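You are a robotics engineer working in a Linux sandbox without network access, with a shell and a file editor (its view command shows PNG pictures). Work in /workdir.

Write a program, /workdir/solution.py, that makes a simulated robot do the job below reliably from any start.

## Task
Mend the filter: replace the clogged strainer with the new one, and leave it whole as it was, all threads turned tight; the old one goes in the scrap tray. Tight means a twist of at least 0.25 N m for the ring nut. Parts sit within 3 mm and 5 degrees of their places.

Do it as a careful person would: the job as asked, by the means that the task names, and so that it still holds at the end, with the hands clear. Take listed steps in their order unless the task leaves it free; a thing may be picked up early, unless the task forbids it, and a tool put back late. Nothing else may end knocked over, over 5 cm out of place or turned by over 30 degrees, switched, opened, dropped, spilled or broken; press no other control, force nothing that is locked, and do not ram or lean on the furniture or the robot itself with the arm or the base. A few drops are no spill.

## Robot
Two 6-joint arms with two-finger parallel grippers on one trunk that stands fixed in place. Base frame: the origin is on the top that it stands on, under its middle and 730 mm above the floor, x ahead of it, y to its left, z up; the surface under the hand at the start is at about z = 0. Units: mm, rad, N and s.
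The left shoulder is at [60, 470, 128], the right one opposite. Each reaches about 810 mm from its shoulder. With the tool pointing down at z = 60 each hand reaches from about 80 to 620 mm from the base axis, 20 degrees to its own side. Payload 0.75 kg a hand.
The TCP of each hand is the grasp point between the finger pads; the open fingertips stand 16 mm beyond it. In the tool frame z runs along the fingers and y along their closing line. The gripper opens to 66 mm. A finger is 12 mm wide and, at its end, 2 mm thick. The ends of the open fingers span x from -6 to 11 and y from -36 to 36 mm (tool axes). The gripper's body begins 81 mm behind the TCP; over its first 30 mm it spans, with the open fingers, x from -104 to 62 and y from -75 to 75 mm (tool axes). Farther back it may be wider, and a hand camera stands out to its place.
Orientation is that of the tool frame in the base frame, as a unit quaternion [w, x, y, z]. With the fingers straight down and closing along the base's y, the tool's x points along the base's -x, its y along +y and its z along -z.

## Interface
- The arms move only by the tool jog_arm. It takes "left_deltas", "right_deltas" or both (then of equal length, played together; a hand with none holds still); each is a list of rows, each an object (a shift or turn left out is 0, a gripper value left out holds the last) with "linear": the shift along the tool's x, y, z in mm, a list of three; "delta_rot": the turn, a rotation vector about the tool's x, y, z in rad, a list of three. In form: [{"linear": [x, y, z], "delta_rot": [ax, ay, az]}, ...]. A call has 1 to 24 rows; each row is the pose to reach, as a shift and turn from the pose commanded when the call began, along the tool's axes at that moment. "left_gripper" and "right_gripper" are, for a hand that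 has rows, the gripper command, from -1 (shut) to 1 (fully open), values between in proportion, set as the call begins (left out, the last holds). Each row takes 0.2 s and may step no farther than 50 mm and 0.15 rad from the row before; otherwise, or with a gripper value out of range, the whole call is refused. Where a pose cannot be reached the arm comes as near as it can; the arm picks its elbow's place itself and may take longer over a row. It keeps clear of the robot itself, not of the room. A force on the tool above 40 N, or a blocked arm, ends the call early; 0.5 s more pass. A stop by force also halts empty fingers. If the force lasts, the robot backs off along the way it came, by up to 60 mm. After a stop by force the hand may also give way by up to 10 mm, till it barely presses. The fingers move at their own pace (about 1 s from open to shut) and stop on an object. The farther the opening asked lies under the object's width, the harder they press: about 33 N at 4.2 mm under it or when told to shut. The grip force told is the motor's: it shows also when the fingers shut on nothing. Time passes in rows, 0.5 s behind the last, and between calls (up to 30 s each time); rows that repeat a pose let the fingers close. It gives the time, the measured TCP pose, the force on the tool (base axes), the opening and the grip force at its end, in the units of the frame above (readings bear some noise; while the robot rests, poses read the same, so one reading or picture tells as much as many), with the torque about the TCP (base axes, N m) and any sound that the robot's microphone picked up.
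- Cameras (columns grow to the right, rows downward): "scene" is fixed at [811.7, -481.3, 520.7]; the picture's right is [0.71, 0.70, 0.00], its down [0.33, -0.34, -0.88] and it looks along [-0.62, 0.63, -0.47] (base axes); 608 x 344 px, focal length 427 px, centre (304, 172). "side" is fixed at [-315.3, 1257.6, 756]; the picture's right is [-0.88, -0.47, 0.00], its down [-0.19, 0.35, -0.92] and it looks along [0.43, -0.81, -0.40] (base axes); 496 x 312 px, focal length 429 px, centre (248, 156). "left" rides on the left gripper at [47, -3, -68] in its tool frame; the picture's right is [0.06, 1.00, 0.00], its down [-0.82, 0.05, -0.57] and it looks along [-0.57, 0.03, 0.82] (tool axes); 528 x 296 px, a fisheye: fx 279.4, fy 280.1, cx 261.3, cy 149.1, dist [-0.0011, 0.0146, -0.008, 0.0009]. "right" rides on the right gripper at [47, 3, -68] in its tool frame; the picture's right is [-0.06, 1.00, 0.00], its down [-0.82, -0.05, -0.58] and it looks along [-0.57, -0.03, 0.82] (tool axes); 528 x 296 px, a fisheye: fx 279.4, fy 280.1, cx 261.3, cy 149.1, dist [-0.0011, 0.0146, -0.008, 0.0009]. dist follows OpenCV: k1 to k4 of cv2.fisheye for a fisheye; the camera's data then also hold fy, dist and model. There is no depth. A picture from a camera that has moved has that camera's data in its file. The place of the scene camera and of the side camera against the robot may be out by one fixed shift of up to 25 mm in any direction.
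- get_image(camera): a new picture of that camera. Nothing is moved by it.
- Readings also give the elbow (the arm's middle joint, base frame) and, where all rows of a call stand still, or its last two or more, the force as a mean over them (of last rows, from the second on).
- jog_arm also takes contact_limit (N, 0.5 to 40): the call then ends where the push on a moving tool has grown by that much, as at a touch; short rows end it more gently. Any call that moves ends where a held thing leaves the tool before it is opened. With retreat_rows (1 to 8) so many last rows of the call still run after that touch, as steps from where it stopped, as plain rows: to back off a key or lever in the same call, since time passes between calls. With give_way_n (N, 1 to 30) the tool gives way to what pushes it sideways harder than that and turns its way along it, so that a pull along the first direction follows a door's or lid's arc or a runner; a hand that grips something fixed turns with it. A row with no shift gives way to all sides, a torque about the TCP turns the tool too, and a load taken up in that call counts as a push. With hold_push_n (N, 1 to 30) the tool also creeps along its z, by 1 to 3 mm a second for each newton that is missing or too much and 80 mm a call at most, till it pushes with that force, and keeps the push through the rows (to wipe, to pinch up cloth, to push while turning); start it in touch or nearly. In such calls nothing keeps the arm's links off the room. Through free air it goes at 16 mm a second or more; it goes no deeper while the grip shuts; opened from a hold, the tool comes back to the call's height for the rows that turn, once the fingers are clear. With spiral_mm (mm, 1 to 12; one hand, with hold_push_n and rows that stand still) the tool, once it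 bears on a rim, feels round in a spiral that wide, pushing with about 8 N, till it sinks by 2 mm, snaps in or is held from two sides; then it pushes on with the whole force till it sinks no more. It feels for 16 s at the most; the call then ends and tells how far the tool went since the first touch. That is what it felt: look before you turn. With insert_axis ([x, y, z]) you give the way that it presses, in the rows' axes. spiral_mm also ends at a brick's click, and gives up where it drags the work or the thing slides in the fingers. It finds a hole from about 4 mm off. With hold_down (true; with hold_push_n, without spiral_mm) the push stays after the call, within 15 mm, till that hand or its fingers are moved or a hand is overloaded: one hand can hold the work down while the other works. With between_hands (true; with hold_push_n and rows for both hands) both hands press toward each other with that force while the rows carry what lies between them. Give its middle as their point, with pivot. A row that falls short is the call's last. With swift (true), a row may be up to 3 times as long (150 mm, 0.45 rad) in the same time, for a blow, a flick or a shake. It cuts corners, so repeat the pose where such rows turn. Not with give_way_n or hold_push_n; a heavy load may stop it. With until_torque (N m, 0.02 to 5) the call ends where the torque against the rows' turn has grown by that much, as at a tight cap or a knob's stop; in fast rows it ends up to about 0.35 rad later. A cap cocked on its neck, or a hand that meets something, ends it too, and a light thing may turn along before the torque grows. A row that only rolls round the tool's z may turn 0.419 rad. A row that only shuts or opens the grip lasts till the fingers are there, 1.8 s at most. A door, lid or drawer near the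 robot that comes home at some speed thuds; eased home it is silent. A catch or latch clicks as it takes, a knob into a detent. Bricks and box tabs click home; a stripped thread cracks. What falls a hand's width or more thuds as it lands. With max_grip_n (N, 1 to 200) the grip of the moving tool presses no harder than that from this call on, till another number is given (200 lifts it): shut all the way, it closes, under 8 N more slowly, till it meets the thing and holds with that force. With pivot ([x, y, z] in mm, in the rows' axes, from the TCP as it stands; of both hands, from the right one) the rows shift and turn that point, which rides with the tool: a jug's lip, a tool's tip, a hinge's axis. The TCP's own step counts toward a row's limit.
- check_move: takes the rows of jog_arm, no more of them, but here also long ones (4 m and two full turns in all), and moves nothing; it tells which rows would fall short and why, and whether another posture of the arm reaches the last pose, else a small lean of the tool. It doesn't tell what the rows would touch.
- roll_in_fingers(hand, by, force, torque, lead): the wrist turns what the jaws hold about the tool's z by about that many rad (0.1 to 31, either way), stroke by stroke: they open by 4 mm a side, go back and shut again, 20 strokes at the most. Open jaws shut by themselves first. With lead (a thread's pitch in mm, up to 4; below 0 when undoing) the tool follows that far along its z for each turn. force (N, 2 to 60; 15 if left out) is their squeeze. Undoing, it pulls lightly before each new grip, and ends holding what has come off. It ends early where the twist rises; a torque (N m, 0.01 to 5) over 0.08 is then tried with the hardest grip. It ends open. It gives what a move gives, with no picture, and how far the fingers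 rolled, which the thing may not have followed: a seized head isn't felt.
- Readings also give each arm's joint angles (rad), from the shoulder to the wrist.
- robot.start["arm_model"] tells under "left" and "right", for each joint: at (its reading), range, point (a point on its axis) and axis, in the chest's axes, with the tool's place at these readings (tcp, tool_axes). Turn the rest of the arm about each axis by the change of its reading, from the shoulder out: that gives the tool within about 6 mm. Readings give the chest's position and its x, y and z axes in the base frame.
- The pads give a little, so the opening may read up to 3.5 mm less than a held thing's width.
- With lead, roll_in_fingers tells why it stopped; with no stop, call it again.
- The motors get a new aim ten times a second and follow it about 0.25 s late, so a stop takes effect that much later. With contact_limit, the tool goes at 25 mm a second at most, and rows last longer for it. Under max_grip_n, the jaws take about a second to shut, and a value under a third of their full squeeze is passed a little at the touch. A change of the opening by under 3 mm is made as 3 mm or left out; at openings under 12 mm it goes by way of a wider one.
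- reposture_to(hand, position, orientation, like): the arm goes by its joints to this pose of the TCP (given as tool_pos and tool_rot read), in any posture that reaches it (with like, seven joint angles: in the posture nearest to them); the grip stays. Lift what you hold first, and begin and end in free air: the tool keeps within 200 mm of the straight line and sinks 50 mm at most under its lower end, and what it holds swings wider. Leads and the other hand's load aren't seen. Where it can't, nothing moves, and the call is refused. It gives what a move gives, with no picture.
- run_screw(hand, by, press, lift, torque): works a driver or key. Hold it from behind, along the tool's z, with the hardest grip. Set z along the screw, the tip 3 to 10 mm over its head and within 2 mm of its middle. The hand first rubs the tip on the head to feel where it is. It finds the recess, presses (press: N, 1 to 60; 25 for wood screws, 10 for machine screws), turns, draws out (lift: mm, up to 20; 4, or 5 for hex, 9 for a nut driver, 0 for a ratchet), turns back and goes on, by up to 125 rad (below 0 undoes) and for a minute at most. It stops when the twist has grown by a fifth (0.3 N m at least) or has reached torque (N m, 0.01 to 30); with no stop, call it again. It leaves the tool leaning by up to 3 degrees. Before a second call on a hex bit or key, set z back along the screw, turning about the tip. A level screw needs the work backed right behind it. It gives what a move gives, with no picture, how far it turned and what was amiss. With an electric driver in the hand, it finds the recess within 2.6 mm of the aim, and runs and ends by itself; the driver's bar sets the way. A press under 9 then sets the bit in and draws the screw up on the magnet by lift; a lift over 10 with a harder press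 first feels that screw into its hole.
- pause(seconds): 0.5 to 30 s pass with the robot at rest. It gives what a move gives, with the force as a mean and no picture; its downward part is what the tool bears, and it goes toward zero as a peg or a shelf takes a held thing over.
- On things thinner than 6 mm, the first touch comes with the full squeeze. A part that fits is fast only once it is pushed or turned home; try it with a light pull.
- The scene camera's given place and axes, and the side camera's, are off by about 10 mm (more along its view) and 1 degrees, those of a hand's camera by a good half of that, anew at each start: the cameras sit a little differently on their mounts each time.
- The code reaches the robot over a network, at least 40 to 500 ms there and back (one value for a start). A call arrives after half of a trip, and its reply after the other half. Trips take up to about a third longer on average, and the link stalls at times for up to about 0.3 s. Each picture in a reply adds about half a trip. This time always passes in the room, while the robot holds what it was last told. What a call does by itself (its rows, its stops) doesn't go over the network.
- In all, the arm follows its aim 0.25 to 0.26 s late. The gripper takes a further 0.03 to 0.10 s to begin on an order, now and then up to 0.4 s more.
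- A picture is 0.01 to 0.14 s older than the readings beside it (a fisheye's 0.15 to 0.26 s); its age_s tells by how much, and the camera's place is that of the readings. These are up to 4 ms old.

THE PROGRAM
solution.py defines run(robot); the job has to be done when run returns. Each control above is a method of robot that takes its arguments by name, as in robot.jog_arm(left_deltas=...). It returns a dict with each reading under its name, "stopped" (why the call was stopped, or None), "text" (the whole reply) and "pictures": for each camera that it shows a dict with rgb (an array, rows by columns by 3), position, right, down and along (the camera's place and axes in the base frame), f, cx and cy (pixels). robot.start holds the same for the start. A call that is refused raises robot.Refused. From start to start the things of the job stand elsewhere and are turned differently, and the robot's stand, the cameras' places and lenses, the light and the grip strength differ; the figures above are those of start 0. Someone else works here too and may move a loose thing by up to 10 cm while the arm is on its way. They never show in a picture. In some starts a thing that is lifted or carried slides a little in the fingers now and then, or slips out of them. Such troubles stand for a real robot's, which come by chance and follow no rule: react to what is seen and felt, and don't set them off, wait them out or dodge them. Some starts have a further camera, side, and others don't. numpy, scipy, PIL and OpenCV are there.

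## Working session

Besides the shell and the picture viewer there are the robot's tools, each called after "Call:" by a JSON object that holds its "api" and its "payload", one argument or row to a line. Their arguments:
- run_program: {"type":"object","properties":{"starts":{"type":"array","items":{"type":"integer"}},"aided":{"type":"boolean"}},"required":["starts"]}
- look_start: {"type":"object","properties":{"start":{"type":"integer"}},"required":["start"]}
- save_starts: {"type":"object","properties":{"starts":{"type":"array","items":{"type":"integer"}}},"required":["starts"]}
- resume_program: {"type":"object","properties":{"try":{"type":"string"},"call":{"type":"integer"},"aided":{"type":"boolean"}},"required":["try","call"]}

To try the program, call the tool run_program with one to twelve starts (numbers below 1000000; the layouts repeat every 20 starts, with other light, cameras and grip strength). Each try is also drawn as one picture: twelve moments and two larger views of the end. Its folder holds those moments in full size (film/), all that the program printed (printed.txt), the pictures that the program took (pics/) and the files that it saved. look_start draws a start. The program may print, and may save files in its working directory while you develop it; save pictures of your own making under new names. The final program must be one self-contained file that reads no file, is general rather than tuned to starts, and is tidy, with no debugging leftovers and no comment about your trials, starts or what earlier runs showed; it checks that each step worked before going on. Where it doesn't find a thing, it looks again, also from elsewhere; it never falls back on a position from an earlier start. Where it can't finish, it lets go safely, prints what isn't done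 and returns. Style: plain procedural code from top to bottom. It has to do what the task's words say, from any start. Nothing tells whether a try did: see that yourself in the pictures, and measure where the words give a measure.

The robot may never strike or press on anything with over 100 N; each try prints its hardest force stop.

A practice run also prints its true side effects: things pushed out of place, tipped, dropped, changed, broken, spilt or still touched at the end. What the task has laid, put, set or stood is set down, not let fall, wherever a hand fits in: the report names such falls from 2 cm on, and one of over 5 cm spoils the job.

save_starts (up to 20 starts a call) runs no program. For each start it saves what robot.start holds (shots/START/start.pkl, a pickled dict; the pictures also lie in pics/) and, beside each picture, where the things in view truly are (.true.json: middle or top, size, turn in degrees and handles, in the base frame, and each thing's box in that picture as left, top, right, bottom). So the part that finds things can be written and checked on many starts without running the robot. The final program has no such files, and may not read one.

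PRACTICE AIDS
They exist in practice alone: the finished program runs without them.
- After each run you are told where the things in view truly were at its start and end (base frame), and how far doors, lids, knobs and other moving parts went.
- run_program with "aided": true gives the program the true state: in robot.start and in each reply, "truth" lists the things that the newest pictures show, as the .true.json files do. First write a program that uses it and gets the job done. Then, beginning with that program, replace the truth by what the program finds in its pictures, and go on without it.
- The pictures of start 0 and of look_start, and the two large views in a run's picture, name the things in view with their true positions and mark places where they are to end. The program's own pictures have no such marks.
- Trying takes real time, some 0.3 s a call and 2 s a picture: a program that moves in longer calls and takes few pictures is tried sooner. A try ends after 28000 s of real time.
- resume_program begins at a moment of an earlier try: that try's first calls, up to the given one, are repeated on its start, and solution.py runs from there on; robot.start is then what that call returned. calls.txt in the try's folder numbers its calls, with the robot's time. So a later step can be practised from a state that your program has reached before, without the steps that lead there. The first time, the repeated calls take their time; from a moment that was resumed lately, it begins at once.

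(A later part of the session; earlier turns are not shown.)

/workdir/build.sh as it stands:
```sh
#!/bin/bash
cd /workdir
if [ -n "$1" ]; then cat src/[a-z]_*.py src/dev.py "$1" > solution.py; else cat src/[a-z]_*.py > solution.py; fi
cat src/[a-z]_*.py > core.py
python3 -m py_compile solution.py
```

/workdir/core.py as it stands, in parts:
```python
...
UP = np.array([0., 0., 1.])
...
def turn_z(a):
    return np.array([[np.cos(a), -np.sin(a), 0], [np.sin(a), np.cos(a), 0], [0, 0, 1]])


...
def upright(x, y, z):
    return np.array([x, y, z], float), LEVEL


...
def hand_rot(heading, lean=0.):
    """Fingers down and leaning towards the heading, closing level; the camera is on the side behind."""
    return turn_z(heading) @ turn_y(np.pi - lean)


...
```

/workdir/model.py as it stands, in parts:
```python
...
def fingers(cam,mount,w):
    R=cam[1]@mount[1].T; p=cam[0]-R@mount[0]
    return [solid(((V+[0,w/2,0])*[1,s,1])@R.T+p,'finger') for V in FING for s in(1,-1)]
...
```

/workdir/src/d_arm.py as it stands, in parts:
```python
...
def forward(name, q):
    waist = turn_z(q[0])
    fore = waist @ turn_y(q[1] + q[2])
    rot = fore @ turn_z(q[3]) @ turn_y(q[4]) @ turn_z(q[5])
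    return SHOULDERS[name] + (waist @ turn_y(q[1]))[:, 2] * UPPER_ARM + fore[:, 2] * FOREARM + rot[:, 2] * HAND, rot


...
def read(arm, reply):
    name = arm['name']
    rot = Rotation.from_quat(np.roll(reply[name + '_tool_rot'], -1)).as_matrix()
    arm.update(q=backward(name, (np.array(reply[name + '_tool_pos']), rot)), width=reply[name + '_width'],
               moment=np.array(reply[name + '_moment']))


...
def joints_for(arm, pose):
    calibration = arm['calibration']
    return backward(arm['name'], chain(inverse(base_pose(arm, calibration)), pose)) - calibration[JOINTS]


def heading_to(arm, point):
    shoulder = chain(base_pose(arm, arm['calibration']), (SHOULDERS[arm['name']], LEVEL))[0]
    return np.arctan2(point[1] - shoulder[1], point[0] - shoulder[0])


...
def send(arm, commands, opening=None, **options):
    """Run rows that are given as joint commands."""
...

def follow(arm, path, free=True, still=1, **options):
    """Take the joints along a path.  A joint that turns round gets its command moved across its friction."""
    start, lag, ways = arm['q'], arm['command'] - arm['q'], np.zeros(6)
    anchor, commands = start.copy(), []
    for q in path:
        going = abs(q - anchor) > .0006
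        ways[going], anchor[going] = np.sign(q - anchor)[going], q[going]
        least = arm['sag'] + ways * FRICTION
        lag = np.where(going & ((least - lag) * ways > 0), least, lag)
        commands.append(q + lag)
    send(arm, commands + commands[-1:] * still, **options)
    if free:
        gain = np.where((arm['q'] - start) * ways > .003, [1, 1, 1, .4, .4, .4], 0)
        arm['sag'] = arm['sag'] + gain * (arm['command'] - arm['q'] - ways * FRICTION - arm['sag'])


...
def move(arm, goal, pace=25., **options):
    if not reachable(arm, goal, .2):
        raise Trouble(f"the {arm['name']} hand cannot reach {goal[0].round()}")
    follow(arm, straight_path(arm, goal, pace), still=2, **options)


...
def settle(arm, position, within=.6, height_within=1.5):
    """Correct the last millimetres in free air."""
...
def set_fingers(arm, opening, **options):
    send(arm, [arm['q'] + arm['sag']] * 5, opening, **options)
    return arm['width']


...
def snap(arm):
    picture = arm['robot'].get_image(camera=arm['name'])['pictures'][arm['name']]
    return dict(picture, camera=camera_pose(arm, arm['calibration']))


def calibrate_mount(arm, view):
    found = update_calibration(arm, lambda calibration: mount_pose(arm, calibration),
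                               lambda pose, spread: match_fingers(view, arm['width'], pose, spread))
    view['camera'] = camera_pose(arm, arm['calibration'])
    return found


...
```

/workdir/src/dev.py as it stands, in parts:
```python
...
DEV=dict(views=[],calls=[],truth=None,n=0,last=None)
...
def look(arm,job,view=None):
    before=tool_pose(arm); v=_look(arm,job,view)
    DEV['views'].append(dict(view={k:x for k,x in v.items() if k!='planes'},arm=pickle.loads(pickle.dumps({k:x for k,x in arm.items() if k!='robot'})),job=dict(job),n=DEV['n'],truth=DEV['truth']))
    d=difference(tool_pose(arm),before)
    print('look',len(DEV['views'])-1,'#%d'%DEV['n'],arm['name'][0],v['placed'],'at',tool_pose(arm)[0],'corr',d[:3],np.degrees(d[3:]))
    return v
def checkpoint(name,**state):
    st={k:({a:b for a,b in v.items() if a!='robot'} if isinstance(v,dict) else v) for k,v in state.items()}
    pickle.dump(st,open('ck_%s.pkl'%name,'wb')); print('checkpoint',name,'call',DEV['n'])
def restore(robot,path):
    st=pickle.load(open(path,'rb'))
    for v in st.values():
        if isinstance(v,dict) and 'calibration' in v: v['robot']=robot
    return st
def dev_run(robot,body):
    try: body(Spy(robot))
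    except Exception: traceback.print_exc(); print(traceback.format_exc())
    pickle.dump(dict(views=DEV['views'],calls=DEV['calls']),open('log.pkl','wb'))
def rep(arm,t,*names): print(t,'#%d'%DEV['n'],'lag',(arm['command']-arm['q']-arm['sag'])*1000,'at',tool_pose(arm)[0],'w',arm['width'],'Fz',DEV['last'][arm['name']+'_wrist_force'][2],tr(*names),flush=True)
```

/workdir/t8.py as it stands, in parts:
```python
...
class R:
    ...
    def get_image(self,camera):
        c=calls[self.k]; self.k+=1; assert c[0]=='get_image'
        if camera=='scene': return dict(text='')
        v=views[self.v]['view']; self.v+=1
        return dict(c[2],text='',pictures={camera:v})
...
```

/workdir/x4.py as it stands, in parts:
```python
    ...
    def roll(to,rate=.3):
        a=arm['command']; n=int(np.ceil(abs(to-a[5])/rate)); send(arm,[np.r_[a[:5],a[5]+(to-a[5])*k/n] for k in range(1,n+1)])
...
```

View /workdir/v/a.png

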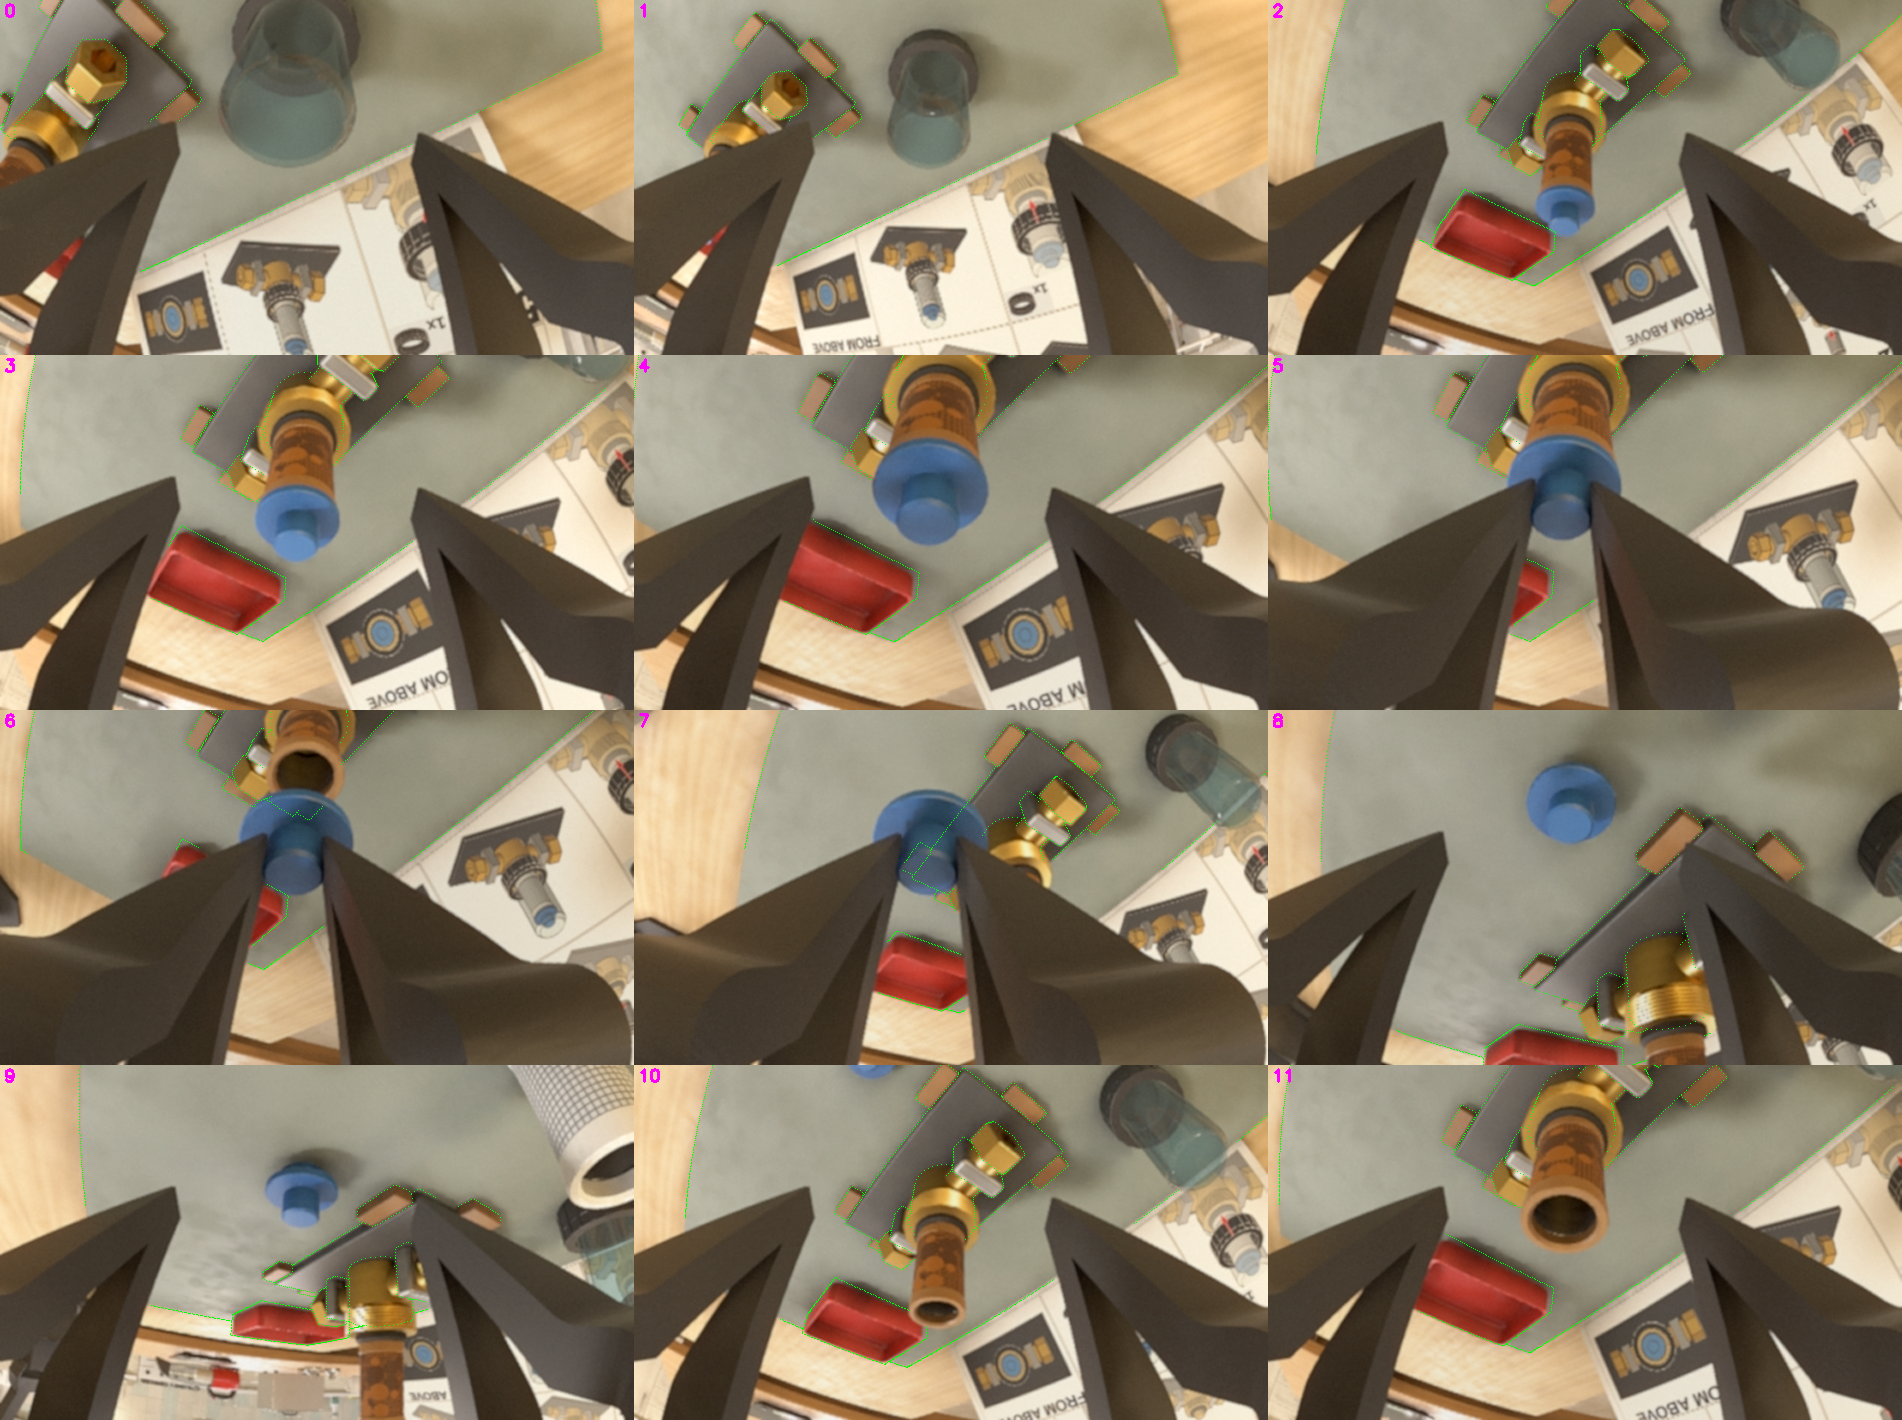

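```bash
cd /workdir
python3 - <<'EOF'
s=open('src/d_arm.py').read()
s=s.replace('''def follow(arm''','''def pin_command(arm):
    """Rows are relative to the last command, which is not told; this gives the arm one that is known."""
    position, rot = forward(arm['name'], arm['command'])
    read(arm, arm['robot'].reposture_to(hand=arm['name'], position=position.tolist(),
                                        orientation=np.roll(Rotation.from_matrix(rot).as_quat(), 1).tolist()))


def follow(arm''')
open('src/d_arm.py','w').write(s)
s=open('src/dev.py').read()
s=s.replace("def checkpoint(","""_follow=follow
DEV['moves']=[]
def follow(arm,path,*a,**k):
    q0=arm['q'].copy(); c0=arm['command'].copy(); _follow(arm,path,*a,**k)
    DEV['moves'].append(dict(name=arm['name'],q0=q0,c0=c0,q=arm['q'].copy(),c=arm['command'].copy(),path=np.array(path),n=DEV['n'],held=list(arm['held']),k=k,F=DEV['last'][arm['name']+'_wrist_force']))
def checkpoint(""").replace("calls=DEV['calls'])","calls=DEV['calls'],moves=DEV['moves'])")
open('src/dev.py','w').write(s)
EOF
cat > x7.py <<'EOF'
def body(robot):
    S=restore(robot,'/workdir/runs/010_start0/ck_old.pkl'); L,R,job,F=S['arm'],S['other'],S['job'],S['F']
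    robot.get_image(camera='scene')
    def P(x,y,z,lean=10,roll=0,back=0):
        p=np.array([x,y,z],float); hd=heading_to(arm,p); return p-back*turn_z(hd)[:,0],hand_rot(hd,np.radians(lean))@turn_z(np.radians(roll))
    arm=L; move(arm,P(-125,300,240)); pin_command(arm)
    arm=R; pin_command(arm); N=('clogged strainer','filter head')
    move(arm,P(0,0,240,15,back=130)); v=snap(arm); print(calibrate_mount(arm,v)); look(arm,job,v)
    move(arm,P(0,0,180,15,-50,back=70),opening=36); v=snap(arm); print(calibrate_mount(arm,v)); look(arm,job,v)
    move(arm,P(0,0,160,15,back=10),opening=66); look(arm,job)
    move(arm,P(0,0,124,15)); settle(arm,124*UP); look(arm,job)
    set_fingers(arm,0); rep(arm,'grip',*N); look(arm,job)
    for z in range(127,150,3):
        follow(arm,[joints_for(arm,P(0,0,z,15))],free=False,still=0); rep(arm,'up%d'%z,*N)
    job.pop('old'); move(arm,P(0,0,175,15)); look(arm,job)
    move(arm,P(40,-215,160,15)); look(arm,job); move(arm,P(40,-215,85,15)); rep(arm,'over',*N)
    for z in range(78,62,-3):
        follow(arm,[joints_for(arm,P(40,-215,z,15))],free=False,still=0); rep(arm,'down%d'%z,*N)
    send(arm,[arm['q']+arm['sag']]); set_fingers(arm,50); rep(arm,'open',*N); job['old']=upright(40,-215,16); move(arm,P(40,-215,150,15),opening=66); look(arm,job)
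    move(arm,P(0,0,150,30,back=90)); look(arm,job)
    move(arm,P(0,0,115,25,back=30)); look(arm,job)
    move(arm,P(0,0,115,15,80,back=0)); look(arm,job)
    move(arm,P(0,0,110,45,0,back=60)); look(arm,job)
    move(arm,P(0,0,160,45,0,back=90))
    move(arm,P(-125,-400,240))
    checkpoint('new',arm=L,other=R,job=job,F=F)
def run(robot): dev_run(robot,body)
EOF
./build.sh x7.py; wc -l runs/010_start0/calls.txt
```

```text
176 runs/010_start0/calls.txt
```

Call:
{"api": "resume_program", "payload": {
  "try": "010_start0",
  "call": 176,
  "aided": true
}}

```text
start 0: the program ran to its end; ended at 271 s after 43 calls; force stops 0; side effects: none; picture: runs/011_start0/film.png
truly, at the start (base frame, mm): strainer middle [297.0, 187.0, 40.0], turned -54.0 degrees; swirl cap middle [375.0, 20.0, 132.0], turned -90.0 degrees; filter bowl middle [375.0, 20.0, 109.0], turned -90.0 degrees; ring nut middle [375.0, 20.0, 67.0], turned -90.0 degrees; clogged strainer middle [375.0, 20.0, 101.0], turned -90.0 degrees; scrap tray top [415.0, -195.0, 16.0], turned -90.0 degrees; filter head middle [375.0, 20.0, 49.0], turned -90.0 degrees; scrap tray middle [415.0, -195.0, 26.0], turned -90.0 degrees; water filter job board middle [355.0, 20.0, 10.0], turned -90.0 degrees; leaflet middle [637.0, 20.0, 133.0], turned -90.0 degrees
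truly, at the end (base frame, mm): strainer middle [297.0, 187.0, 40.0], turned -54.0 degrees; swirl cap middle [279.0, 77.0, 24.0], turned -95.0 degrees; filter bowl middle [433.0, 166.0, 54.0], turned -74.0 degrees; ring nut middle [432.0, 166.0, 23.0], turned -31.0 degrees; clogged strainer middle [416.0, -196.0, 44.0], turned -108.0 degrees; scrap tray top [415.0, -195.0, 16.0], turned -90.0 degrees; filter head middle [375.0, 20.0, 49.0], turned -90.0 degrees; water filter job board middle [355.0, 20.0, 10.0], turned -90.0 degrees; scrap tray middle [415.0, -195.0, 26.0], turned -90.0 degrees; leaflet middle [637.0, 20.0, 133.0], turned -90.0 degrees
9] y-90 t0
look 5 #24 r True at [  0.2   0.3 175.1] corr [-0.3  0.3 -0.0] [0.0 0.0 0.0]
look 6 #26 r True at [  42.2 -211.8  158.6] corr [ 1.6  0.1 -0.2] [-0.0 -0.1  0.1]
over #27 lag [-2.0  7.0  4.5  0.2 -2.9 -0.3] at [  41.2 -215.7   89.1] w 28.6 Fz 3.9 str[416, -196, 67] y-109 t1 hea[375, 20, 49] y-90 t0
down78 #28 lag [ 3.1 10.1  4.3  2.2 -3.4 -1.0] at [  40.7 -215.9   79.3] w 28.6 Fz 3.5 str[416, -197, 56] y-109 t0 hea[375, 20, 49] y-90 t0
down75 #29 lag [ 3.1  8.7  3.2  8.4  0.9 -4.9] at [  40.8 -215.6   74.2] w 28.6 Fz 4.8 str[416, -197, 51] y-108 t0 hea[375, 20, 49] y-90 t0
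down72 #30 lag [ 3.4  6.7  8.4  4.4 -8.1 -6.1] at [  39.7 -214.6   72.1] w 28.6 Fz 4.7 str[415, -195, 49] y-109 t0 hea[375, 20, 49] y-90 t0
down69 #31 lag [ 3.2  8.6  2.4 -1.6 -0.8 -5.2] at [  39.6 -215.3   68.2] w 28.6 Fz 2.7 str[415, -196, 45] y-108 t0 hea[375, 20, 49] y-90 t0
down66 #32 lag [ 1.8 10.5 -7.0  3.9  0.4  1.3] at [  39.9 -215.3   66.2] w 28.6 Fz 3.0 str[415, -196, 44] y-108 t0 hea[375, 20, 49] y-90 t0
down63 #33 lag [-2.0 17.6  5.1  7.3 -0.9 -6.3] at [  41.0 -214.9   66.4] w 28.6 Fz 9.3 str[416, -196, 44] y-108 t0 hea[375, 20, 49] y-90 t0
open #35 lag [-0.8 -0.9  1.9  2.2 -3.5 -2.2] at [  41.0 -215.0   66.5] w 49.7 Fz -0.3 str[416, -196, 44] y-108 t0 hea[375, 20, 49] y-90 t0
look 7 #37 r True at [  39.0 -215.7  145.4] corr [-0.2 -0.1 -0.1] [ 0.0  0.0 -0.0]
look 8 #39 r True at [-48.8 -77.8 153.7] corr [-0.2 -0.6  0.1] [0.1 0.0 0.0]
look 9 #41 r True at [-15.9 -25.1 114.3] corr [-0.0  0.2  0.1] [-0.0 -0.0 -0.0]
look 10 #43 r True at [ -0.1  -0.0 114.9] corr [ 0.2 -0.1 -0.1] [-0.1 -0.0 -0.1]
Traceback (most recent call last):
  File "solution.py", line 608, in dev_run
    try: body(Spy(robot))
         ~~~~^^^^^^^^^^^^
  File "solution.py", line 634, in body
    move(arm,P(0,0,110,45,0,back=60)); look(arm,job)
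    ~~~~^^^^^^^^^^^^^^^^^^^^^^^^^^^^^
  File "solution.py", line 487, in move
    raise Trouble(f"the {arm['name']} hand cannot reach {goal[0].round()}")
<run_path>.Trouble: the right hand cannot reach [-32.0 -51.0 110.0]
Traceback (most recent call last):
  File "solution.py", line 608, in dev_run
    try: body(Spy(robot))
         ~~~~^^^^^^^^^^^^
  File "solution.py", line 634, in body
    move(arm,P(0,0,110,45,0,back=60)); look(arm,job)
    ~~~~^^^^^^^^^^^^^^^^^^^^^^^^^^^^^
  File "solution.py", line 487, in move
    raise Trouble(f"the {arm['name']} hand cannot reach {goal[0].round()}")
<run_path>.Trouble: the right hand cannot reach [-32.0 -51.0 110.0]
```

```bash
cd /workdir && ls && cat build.sh && wc -l src/*.py x*.py
```

```text
__pycache__
base.py
boot.py
build.sh
ck_nut.pkl
core.py
fit.pkl
fitfinger.py
fitmodel.py
model.py
pics
runs
shots
show.py
solution.py
src
start0
t1.py
t2.py
t3.py
t4.py
t5.py
t6.py
t7.py
t8.py
t9.py
tools.py
v
x1.py
x2.py
x3.py
x4.py
x5.py
x6.py
x7.py
#!/bin/bash
cd /workdir
if [ -n "$1" ]; then cat src/[a-z]_*.py src/dev.py "$1" > solution.py; else cat src/[a-z]_*.py > solution.py; fi
cat src/[a-z]_*.py > core.py
python3 -m py_compile solution.py
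  120 src/a_geom.py
   48 src/b_model.py
  180 src/c_vision.py
  218 src/d_arm.py
   45 src/dev.py
   24 x1.py
   16 x2.py
   27 x3.py
   15 x4.py
   13 x5.py
   28 x6.py
   27 x7.py
  761 total
```

```bash
cd /workdir && cat src/a_geom.py src/b_model.py src/c_vision.py
```

```text
"""Replace the clogged strainer of the water filter.

All work is planned in the job frame: its origin is on the table under the filter's axis, x points to the
leaflet, y along the pipe.  The arms' readings are off by millimetres and degrees, so each arm is calibrated
on the way by matching a model of the job to the pictures of its hand camera.  Units: mm, rad, N, s.
"""
import cv2
import numpy as np
from scipy.ndimage import map_coordinates
from scipy.spatial import ConvexHull
from scipy.spatial.transform import Rotation


class Trouble(Exception):
    """A step did not work."""


# ---------------------------------------------------------------- poses: pairs of position and rotation

UP = np.array([0., 0., 1.])
LEVEL = np.eye(3)


def turn(vector):
    return Rotation.from_rotvec(vector).as_matrix()


def turn_y(a):
    return np.array([[np.cos(a), 0, np.sin(a)], [0, 1, 0], [-np.sin(a), 0, np.cos(a)]])


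def turn_z(a):
    return np.array([[np.cos(a), -np.sin(a), 0], [np.sin(a), np.cos(a), 0], [0, 0, 1]])


def rotvec(rot):
    return Rotation.from_matrix(rot).as_rotvec()


def norm(v):
    return np.linalg.norm(v, axis=-1)


def unit(v):
    return v / (norm(v)[..., None] + 1e-12)


def chain(a, b):
    return a[0] + a[1] @ b[0], a[1] @ b[1]


def inverse(a):
    return -a[1].T @ a[0], a[1].T


def nudged(pose, twist):
    return pose[0] + twist[:3], turn(twist[3:]) @ pose[1]


def difference(a, b):
    """The twist that nudges pose b to pose a."""
    return np.r_[a[0] - b[0], rotvec(a[1] @ b[1].T)]


def upright(x, y, z):
    return np.array([x, y, z], float), LEVEL


def raised(pose, dz):
    return pose[0] + dz * UP, pose[1]


def hand_rot(heading, lean=0.):
    """Fingers down and leaning towards the heading, closing level; the camera is on the side behind."""
    return turn_z(heading) @ turn_y(np.pi - lean)


# ---------------------------------------------------------------- convex solids

def solid(corners, stuff):
    corners = np.asarray(corners, float)
    hull = ConvexHull(corners)
    faces = hull.equations
    edges = [(tri[k - 1], tri[k - 2], i, j)
             for i, (tri, near) in enumerate(zip(hull.simplices, hull.neighbors))
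             for k, j in enumerate(near) if j > i and faces[i, :3] @ faces[j, :3] < .99999]
    return dict(corners=corners, faces=faces, edges=np.array(edges), stuff=stuff,
                planes=np.unique(faces.round(5), axis=0))


def box(xs, ys, zs):
    return np.array([(x, y, z) for x in xs for y in ys for z in zs], float)


def drum(*profile, sides=40):
    """Corners of a body of revolution about z, from its (radius, height) pairs."""
    a = np.arange(sides) * 2 * np.pi / sides
    return np.concatenate([np.c_[r * np.cos(a), r * np.sin(a), np.full(sides, z)] for r, z in profile])


def placed(solids, pose, body):
    def moved(planes):
        normals = planes[:, :3] @ pose[1].T
        return np.c_[normals, planes[:, 3] - normals @ pose[0]]
    return [dict(s, corners=s['corners'] @ pose[1].T + pose[0], faces=moved(s['faces']),
                 planes=moved(s['planes']), body=body) for s in solids]


def first_hit(origin, directions, solids):
    """For each ray, the index of the nearest solid that it meets (-1 for none) and the distance."""
    depth, index = np.full(len(directions), np.inf), np.full(len(directions), -1)
    for i, s in enumerate(solids):
        slope = directions @ s['planes'][:, :3].T
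        t = -(s['planes'][:, :3] @ origin + s['planes'][:, 3]) / np.where(abs(slope) < 1e-12, 1e-12, slope)
        near = np.where(slope < 0, t, -np.inf).max(1)
        hit = (near < np.where(slope >= 0, t, np.inf).min(1)) & (near > 0) & (near < depth)
        depth[hit], index[hit] = near[hit], i
    return index, depth


# ---------------------------------------------------------------- the things of the job

BOARD_Z = 12.
SIDES = (-1, 1)
SHAPES = {
    'board': [solid(box((-1500, 1500), (-1500, 1500), (-20, 0)), 'table'),
              solid(box((-200, 160), (-310, 310), (0, BOARD_Z)), 'board')]
    + [solid(box((x * 45.9, x * 57.4), (y * 46.2, y * 75.4), (BOARD_Z, 19)), 'chock') for x in SIDES for y in SIDES]
    + [solid(box((-14.7, 14.7), (y * 81.25, y * 92.45), (BOARD_Z, 19)), 'chock') for y in SIDES],
    'leaflet': [solid([(x, y, z) for y in (-230, 230) for x, z in ((155, 0), (365, 0), (365, 270), (290, 270))], 'paper')],
    'head': [solid(box((-45.1, 45.1), (-80.1, 80.1), (BOARD_Z, 19.2)), 'plate'),
             solid(drum((11.9, -52), (11.9, 52), sides=24)[:, [0, 2, 1]] + 35.9 * UP, 'brass'),
             solid(drum((22, 19.2), (22, 57)), 'brass')]
    + [solid(drum((17.06, y * 50.9), (17.06, y * 65.9), sides=6)[:, [0, 2, 1]] + 35.9 * UP, 'brass') for y in SIDES]
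    + [solid(box((-16.4, 16.4), (y * 32.6, y * 43.7), (19.2, 49.9)), 'steel') for y in SIDES],
    'tray': [solid(box((-60, 60), (-50, 50), (0, 28)), 'tray')],
    'nut': [solid(drum((29, 0), (29, 21)), 'nut')],
    'bowl': [solid(drum((21.5, 0), (21.5, 84)), 'glass')],
    'cap': [solid(drum((16, 8), (16, 12)), 'cap')],
    'old': [solid(drum((15, 0), (15, 55)), 'dirt')],
    'new': [solid(drum((15, 0), (15, 55)), 'mesh')],
}
SEATS = {'nut': 57., 'bowl': 67., 'cap': 120., 'old': 73., 'new': 73.}

# Brightness, redness and yellowness of each stuff in a picture scaled to the board's colour, and their spread.
COLOURS = dict(table=(1.5, .23, .15), board=(1, 0, 0), plate=(.55, .04, -.03), chock=(.8, .3, .16),
               brass=(.7, .26, .36), steel=(.7, .05, -.04), nut=(.3, .04, 0), tray=(.5, .7, .03))
COLOUR_SPREAD = np.array([.22, .05, .09])

# One finger in the tool frame, from its pad outwards: the edges that its camera sees, and what it hides.
FINGER_EDGES = np.array([[(9.07, -.05, 16), (-.86, -.05, 16)], [(15.69, 16.71, -18), (9.07, 1.53, 16)],
                         [(-.86, -.05, 16), (-23.39, 6.25, -45)]])
FINGER = [[(10, -.6, 16.6), (-1.5, -.6, 16.6), (10, 2.5, 16.6), (20, 1, -27), (20, 24, -27), (-32, 7, -65),
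           (-32, 30, -65), (18, 7, -65), (18, 30, -65)], box((9, 30), (3, 27), (-56, -31))]
FINGERS = {side: [solid(np.array(part) * (1, side, 1), 'finger') for part in FINGER] for side in SIDES}
MOUNTS = {'left': (np.array([46.96, -2.81, -68.14]), turn([-.4898, -.4611, 1.4592])),
          'right': (np.array([46.81, 2.87, -69.12]), turn([-.4683, -.4981, 1.5749]))}


def finger_solids(tool, width):
    return [s for side in SIDES
            for s in placed(FINGERS[side], chain(tool, upright(0, side * width / 2, 0)), 'fingers')]


def scene_solids(poses):
    return [s for body, pose in poses.items() for s in placed(SHAPES[body], pose, body)]


# ---------------------------------------------------------------- matching outlines to a hand camera's picture

def project(view, points, camera=None):
    position, axes = camera or view['camera']
    c = (points - position) @ axes
    radius = np.hypot(c[..., 0], c[..., 1]) + 1e-9
    angle = np.arctan2(radius, c[..., 2])
    scale = angle * np.polyval([*view['dist'][::-1], 1], angle ** 2) / radius
    return c[..., :2] * scale[..., None] * (view['f'], view['fy']) + (view['cx'], view['cy'])


def rays(view, pixels):
    xy = (np.asarray(pixels, float) - (view['cx'], view['cy'])) / (view['f'], view['fy'])
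    angle = norm(xy)
    for _ in range(5):
        angle = norm(xy) / np.polyval([*view['dist'][::-1], 1], angle ** 2)
    return np.concatenate([unit(xy) * np.sin(angle)[..., None], np.cos(angle)[..., None]], -1) @ view['camera'][1].T


def in_picture(view, pixels, margin=4):
    return ((pixels > margin) & (pixels < np.array(view['rgb'].shape[1::-1]) - 1 - margin)).all(-1)


def sample(image, pixels):
    return map_coordinates(image, [pixels[..., 1], pixels[..., 0]], order=1, mode='nearest')


def colour_planes(rgb, white):
    scaled = rgb.astype(np.float32) / np.float32(white)
    return np.stack([scaled.mean(2), scaled[..., 0] - scaled[..., 1], scaled[..., 1] - scaled[..., 2]], -1)


def board_colour(view, solids):
    """The median colour where the board should show, or None if too little of it does."""
    rows, columns = view['rgb'].shape[:2]
    grid = np.stack(np.meshgrid(np.arange(4, columns, 8), np.arange(4, rows, 8)), -1).reshape(-1, 2)
    index, _ = first_hit(view['camera'][0], rays(view, grid), solids)
    grid = grid[np.isin(index, [i for i, s in enumerate(solids) if s['stuff'] == 'board'])]
    return np.median(view['rgb'][grid[:, 1], grid[:, 0]], 0) if len(grid) > 60 else None


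def outline(view, solids, bodies, spacing=3.):
    """Points on the visible outlines of these bodies: place, pixel, outward normal, and colour weights that
    turn the step expected there into 1."""
    eye, found = view['camera'][0], []
    for i, s in enumerate(solids):
        if s['body'] not in bodies or s['stuff'] not in COLOURS or s['stuff'] == 'table':
            continue
        front = s['faces'][:, :3] @ eye + s['faces'][:, 3] > 0
        edges = s['edges'][front[s['edges'][:, 2]] != front[s['edges'][:, 3]]]
        a, b = s['corners'][edges[:, 0]], s['corners'][edges[:, 1]]
        ends = np.r_[0, np.cumsum(norm(unit(a - eye) - unit(b - eye)) * view['f'])]
        at = np.arange(spacing / 2, ends[-1], spacing)
        k = np.searchsorted(ends, at) - 1
        points = a[k] + (b - a)[k] * ((at - ends[k]) / np.diff(ends)[k])[:, None]
        pixels = project(view, points)
        normals = unit(project(view, points + .05 * unit(b - a)[k]) - pixels)[:, ::-1] * (1, -1)
        inward = project(view, points + .002 * (s['corners'].mean(0) - points)) - pixels
        normals *= -np.sign((normals * inward).sum(1))[:, None]
        found.append(np.c_[points, pixels, normals, np.full(len(k), i)][in_picture(view, pixels)])
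    points, pixels, normals, own = np.split(np.concatenate(found), [3, 5, 7], axis=1)
    own = own[:, 0].astype(int)
    (deep, _), (inside, _), (outside, depth), (beyond, _) = (
        first_hit(eye, rays(view, pixels + normals * d), solids) for d in (-2.5, -1, .7, 2.5))
    colours = np.array([COLOURS.get(s['stuff'], (np.nan,) * 3) for s in solids] + [(np.nan,) * 3])
    step = (colours[own] - colours[outside]) / COLOUR_SPREAD
    keep = (deep == own) & (inside == own) & (outside == beyond) & (depth > norm(points - eye) - 2) & (norm(step) > 1.8)
    step = step[keep]
    return points[keep], pixels[keep], normals[keep], step / COLOUR_SPREAD / norm(step)[:, None] ** 2


def contrast(planes, weights, pixels, normals, reach):
    """The weighted colour step across each outline point, for several candidate pixels a point."""
    across = normals[:, None] * reach
    return sum(weights[:, c, None] * (sample(planes[..., c], pixels - across) - sample(planes[..., c], pixels + across))
               for c in range(planes.shape[2]))


def find_edges(planes, weights, pixels, normals, reach):
    """The pixel of the best step along each normal, and its weight (0 where there is none)."""
    offsets = np.arange(-reach, reach + .01, .5)
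    along = normals[:, ::-1] * (1, -1)
    steps = sum(contrast(planes, weights, (pixels + along * d)[:, None] + normals[:, None] * offsets[:, None], normals, 1.)
                for d in (-1, 0, 1)) / 3
    k = np.clip((steps * (1 - .3 * (offsets / reach) ** 2)).argmax(1), 1, len(offsets) - 2)
    before, peak, after = (steps[np.arange(len(k)), k + d] for d in (-1, 0, 1))
    shift = offsets[k] + np.clip(.25 * (before - after) / np.minimum(before - 2 * peak + after, -1e-6), -.5, .5)
    clear = (peak > .12) & (peak > np.maximum(before, after) - .01)
    return pixels + normals * shift[:, None], clear * np.minimum(2 * peak, 1)


def align(view, planes, outline_at, pose, prior, covariance, reaches):
    """Nudge a pose until its outline lies on the picture's edges.  outline_at(pose) gives the outline and a
    function from poses to its pixels.  Returns the pose, the information that the picture holds on it, and
    the number and share of the outline points that agree."""
    stiffness = np.linalg.inv(covariance)
    for reach in reaches:
        pixels_at, normals, weights = outline_at(pose)
        if len(normals) < 8:
            return pose, np.zeros((6, 6)), 0, 0.
        edges, strength = find_edges(planes, weights, pixels_at(pose), normals, reach)
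        for _ in range(4):
            miss = ((pixels_at(pose) - edges) * normals).sum(1)
            slope = np.stack([((pixels_at(nudged(pose, d)) - edges) * normals).sum(1) - miss
                              for d in np.eye(6) * 1e-4], 1) / 1e-4
            weighted = slope.T * strength / (1 + (5 * miss / reach) ** 2)
            information = weighted @ slope
            pose = nudged(pose, -np.linalg.solve(information + stiffness,
                                                 weighted @ miss + stiffness @ difference(pose, prior)))
    agree = (abs(miss) < 1.2) & (strength > 0)
    return pose, information, int(agree.sum()), float(agree.mean())


def best_of(planes, pixels, normals, weights, blur):
    """Score candidate placements of an outline (pixels: point, candidate, 2) against the blurred picture."""
    steps = contrast(cv2.GaussianBlur(planes, (0, 0), blur).reshape(planes.shape), weights, pixels, normals, 1.5 * blur)
    return np.clip(steps, -.3, .5).mean(0)


def grid_of(*axes):
    return np.stack(np.meshgrid(*axes), -1).reshape(-1, len(axes))


def match_fingers(view, width, mount, covariance):
    """The camera's pose in the tool frame, from the outline of the empty fingers."""
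    spans = np.r_[np.linspace(.2, .8, 6), np.linspace(0, .92, 24), np.linspace(.05, 1, 24)][:, None]
    edges = FINGER_EDGES[np.repeat([0, 1, 2], [6, 24, 24])] + (0, width / 2, 0)
    points, along = edges[:, 0] + (edges[:, 1] - edges[:, 0]) * spans, unit(edges[:, 1] - edges[:, 0])
    points, along = np.r_[points, points * (1, -1, 1)], np.r_[along, along * (1, -1, 1)]
    grey = cv2.GaussianBlur(view['rgb'].astype(np.float32).mean(2), (0, 0), .7)[..., None] / -80

    def outline_at(pose):
        pixels = project(view, points, pose)
        normals = unit(project(view, points + .05 * along, pose) - pixels)[:, ::-1] * (-1, 1)
        normals *= np.repeat(SIDES[::-1], len(spans))[:, None]
        seen = in_picture(view, pixels)
        return lambda other: project(view, points[seen], other), normals[seen], np.ones((seen.sum(), 1))

    start = mount
    if np.trace(covariance[:3, :3]) > 4:
        pixels_at, normals, weights = outline_at(mount)
        shifts = grid_of(np.arange(-12, 12.1), np.arange(-12, 12.1), np.arange(-20, 20.1, 2)) @ mount[1].T
        pixels = np.stack([pixels_at((mount[0] + shift, mount[1])) for shift in shifts], 1)
        start = mount[0] + shifts[best_of(grey, pixels, normals, weights, 2.).argmax()], mount[1]
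    return align(view, grey, outline_at, start, mount, covariance, (8, 5, 3, 2.5))


def match_camera(view, world, carried, covariance):
    """The camera's pose in the job frame, from the board and the filter head.  carried(camera) gives the
    solids that move with the camera."""
    prior = start = view['camera']

    def outline_at(camera, spacing=3.):
        points, _, normals, weights = outline(dict(view, camera=camera), world + carried(camera), ('board', 'head'), spacing)
        return lambda other: project(view, points, other), normals, weights

    reaches = (5, 3, 2.5)
    if np.sqrt(np.trace(covariance[3:, 3:]) + np.trace(covariance[:3, :3]) / 200 ** 2) > .012:
        pixels_at, normals, weights = outline_at(prior, 5.)
        if len(normals) < 20:
            return prior, np.zeros((6, 6)), 0, 0.
        shifts, trials = grid_of(np.arange(-45, 46, 3.), np.arange(-45, 46, 3.)), []
        for roll in np.arange(-.15, .16, .05):
            rolled = nudged(prior, np.r_[0, 0, 0, prior[1][:, 2] * roll])
            scores = best_of(view['planes'], pixels_at(rolled)[:, None] + shifts, normals, weights, 2.)
            du, dv = shifts[scores.argmax()] / view['f']
            trials.append((scores.max(), nudged(rolled, np.r_[0, 0, 0, prior[1] @ (dv, -du, 0)])))
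        start, reaches = max(trials, key=lambda t: t[0])[1], (12, 9, 6, 4, 3, 2.5)
    return align(view, view['planes'], outline_at, start, prior, covariance, reaches)


def match_body(view, body, prior, covariance, others, start=None, reaches=(8, 5, 3, 2.5)):
    """The pose of one body in a picture whose camera pose is known."""
    def outline_at(pose):
        points, _, normals, weights = outline(view, others + placed(SHAPES[body], pose, body), (body,))
        local = (points - pose[0]) @ pose[1]
        return lambda other: project(view, local @ other[1].T + other[0]), normals, weights
    return align(view, view['planes'], outline_at, start or prior, prior, covariance, reaches)
```

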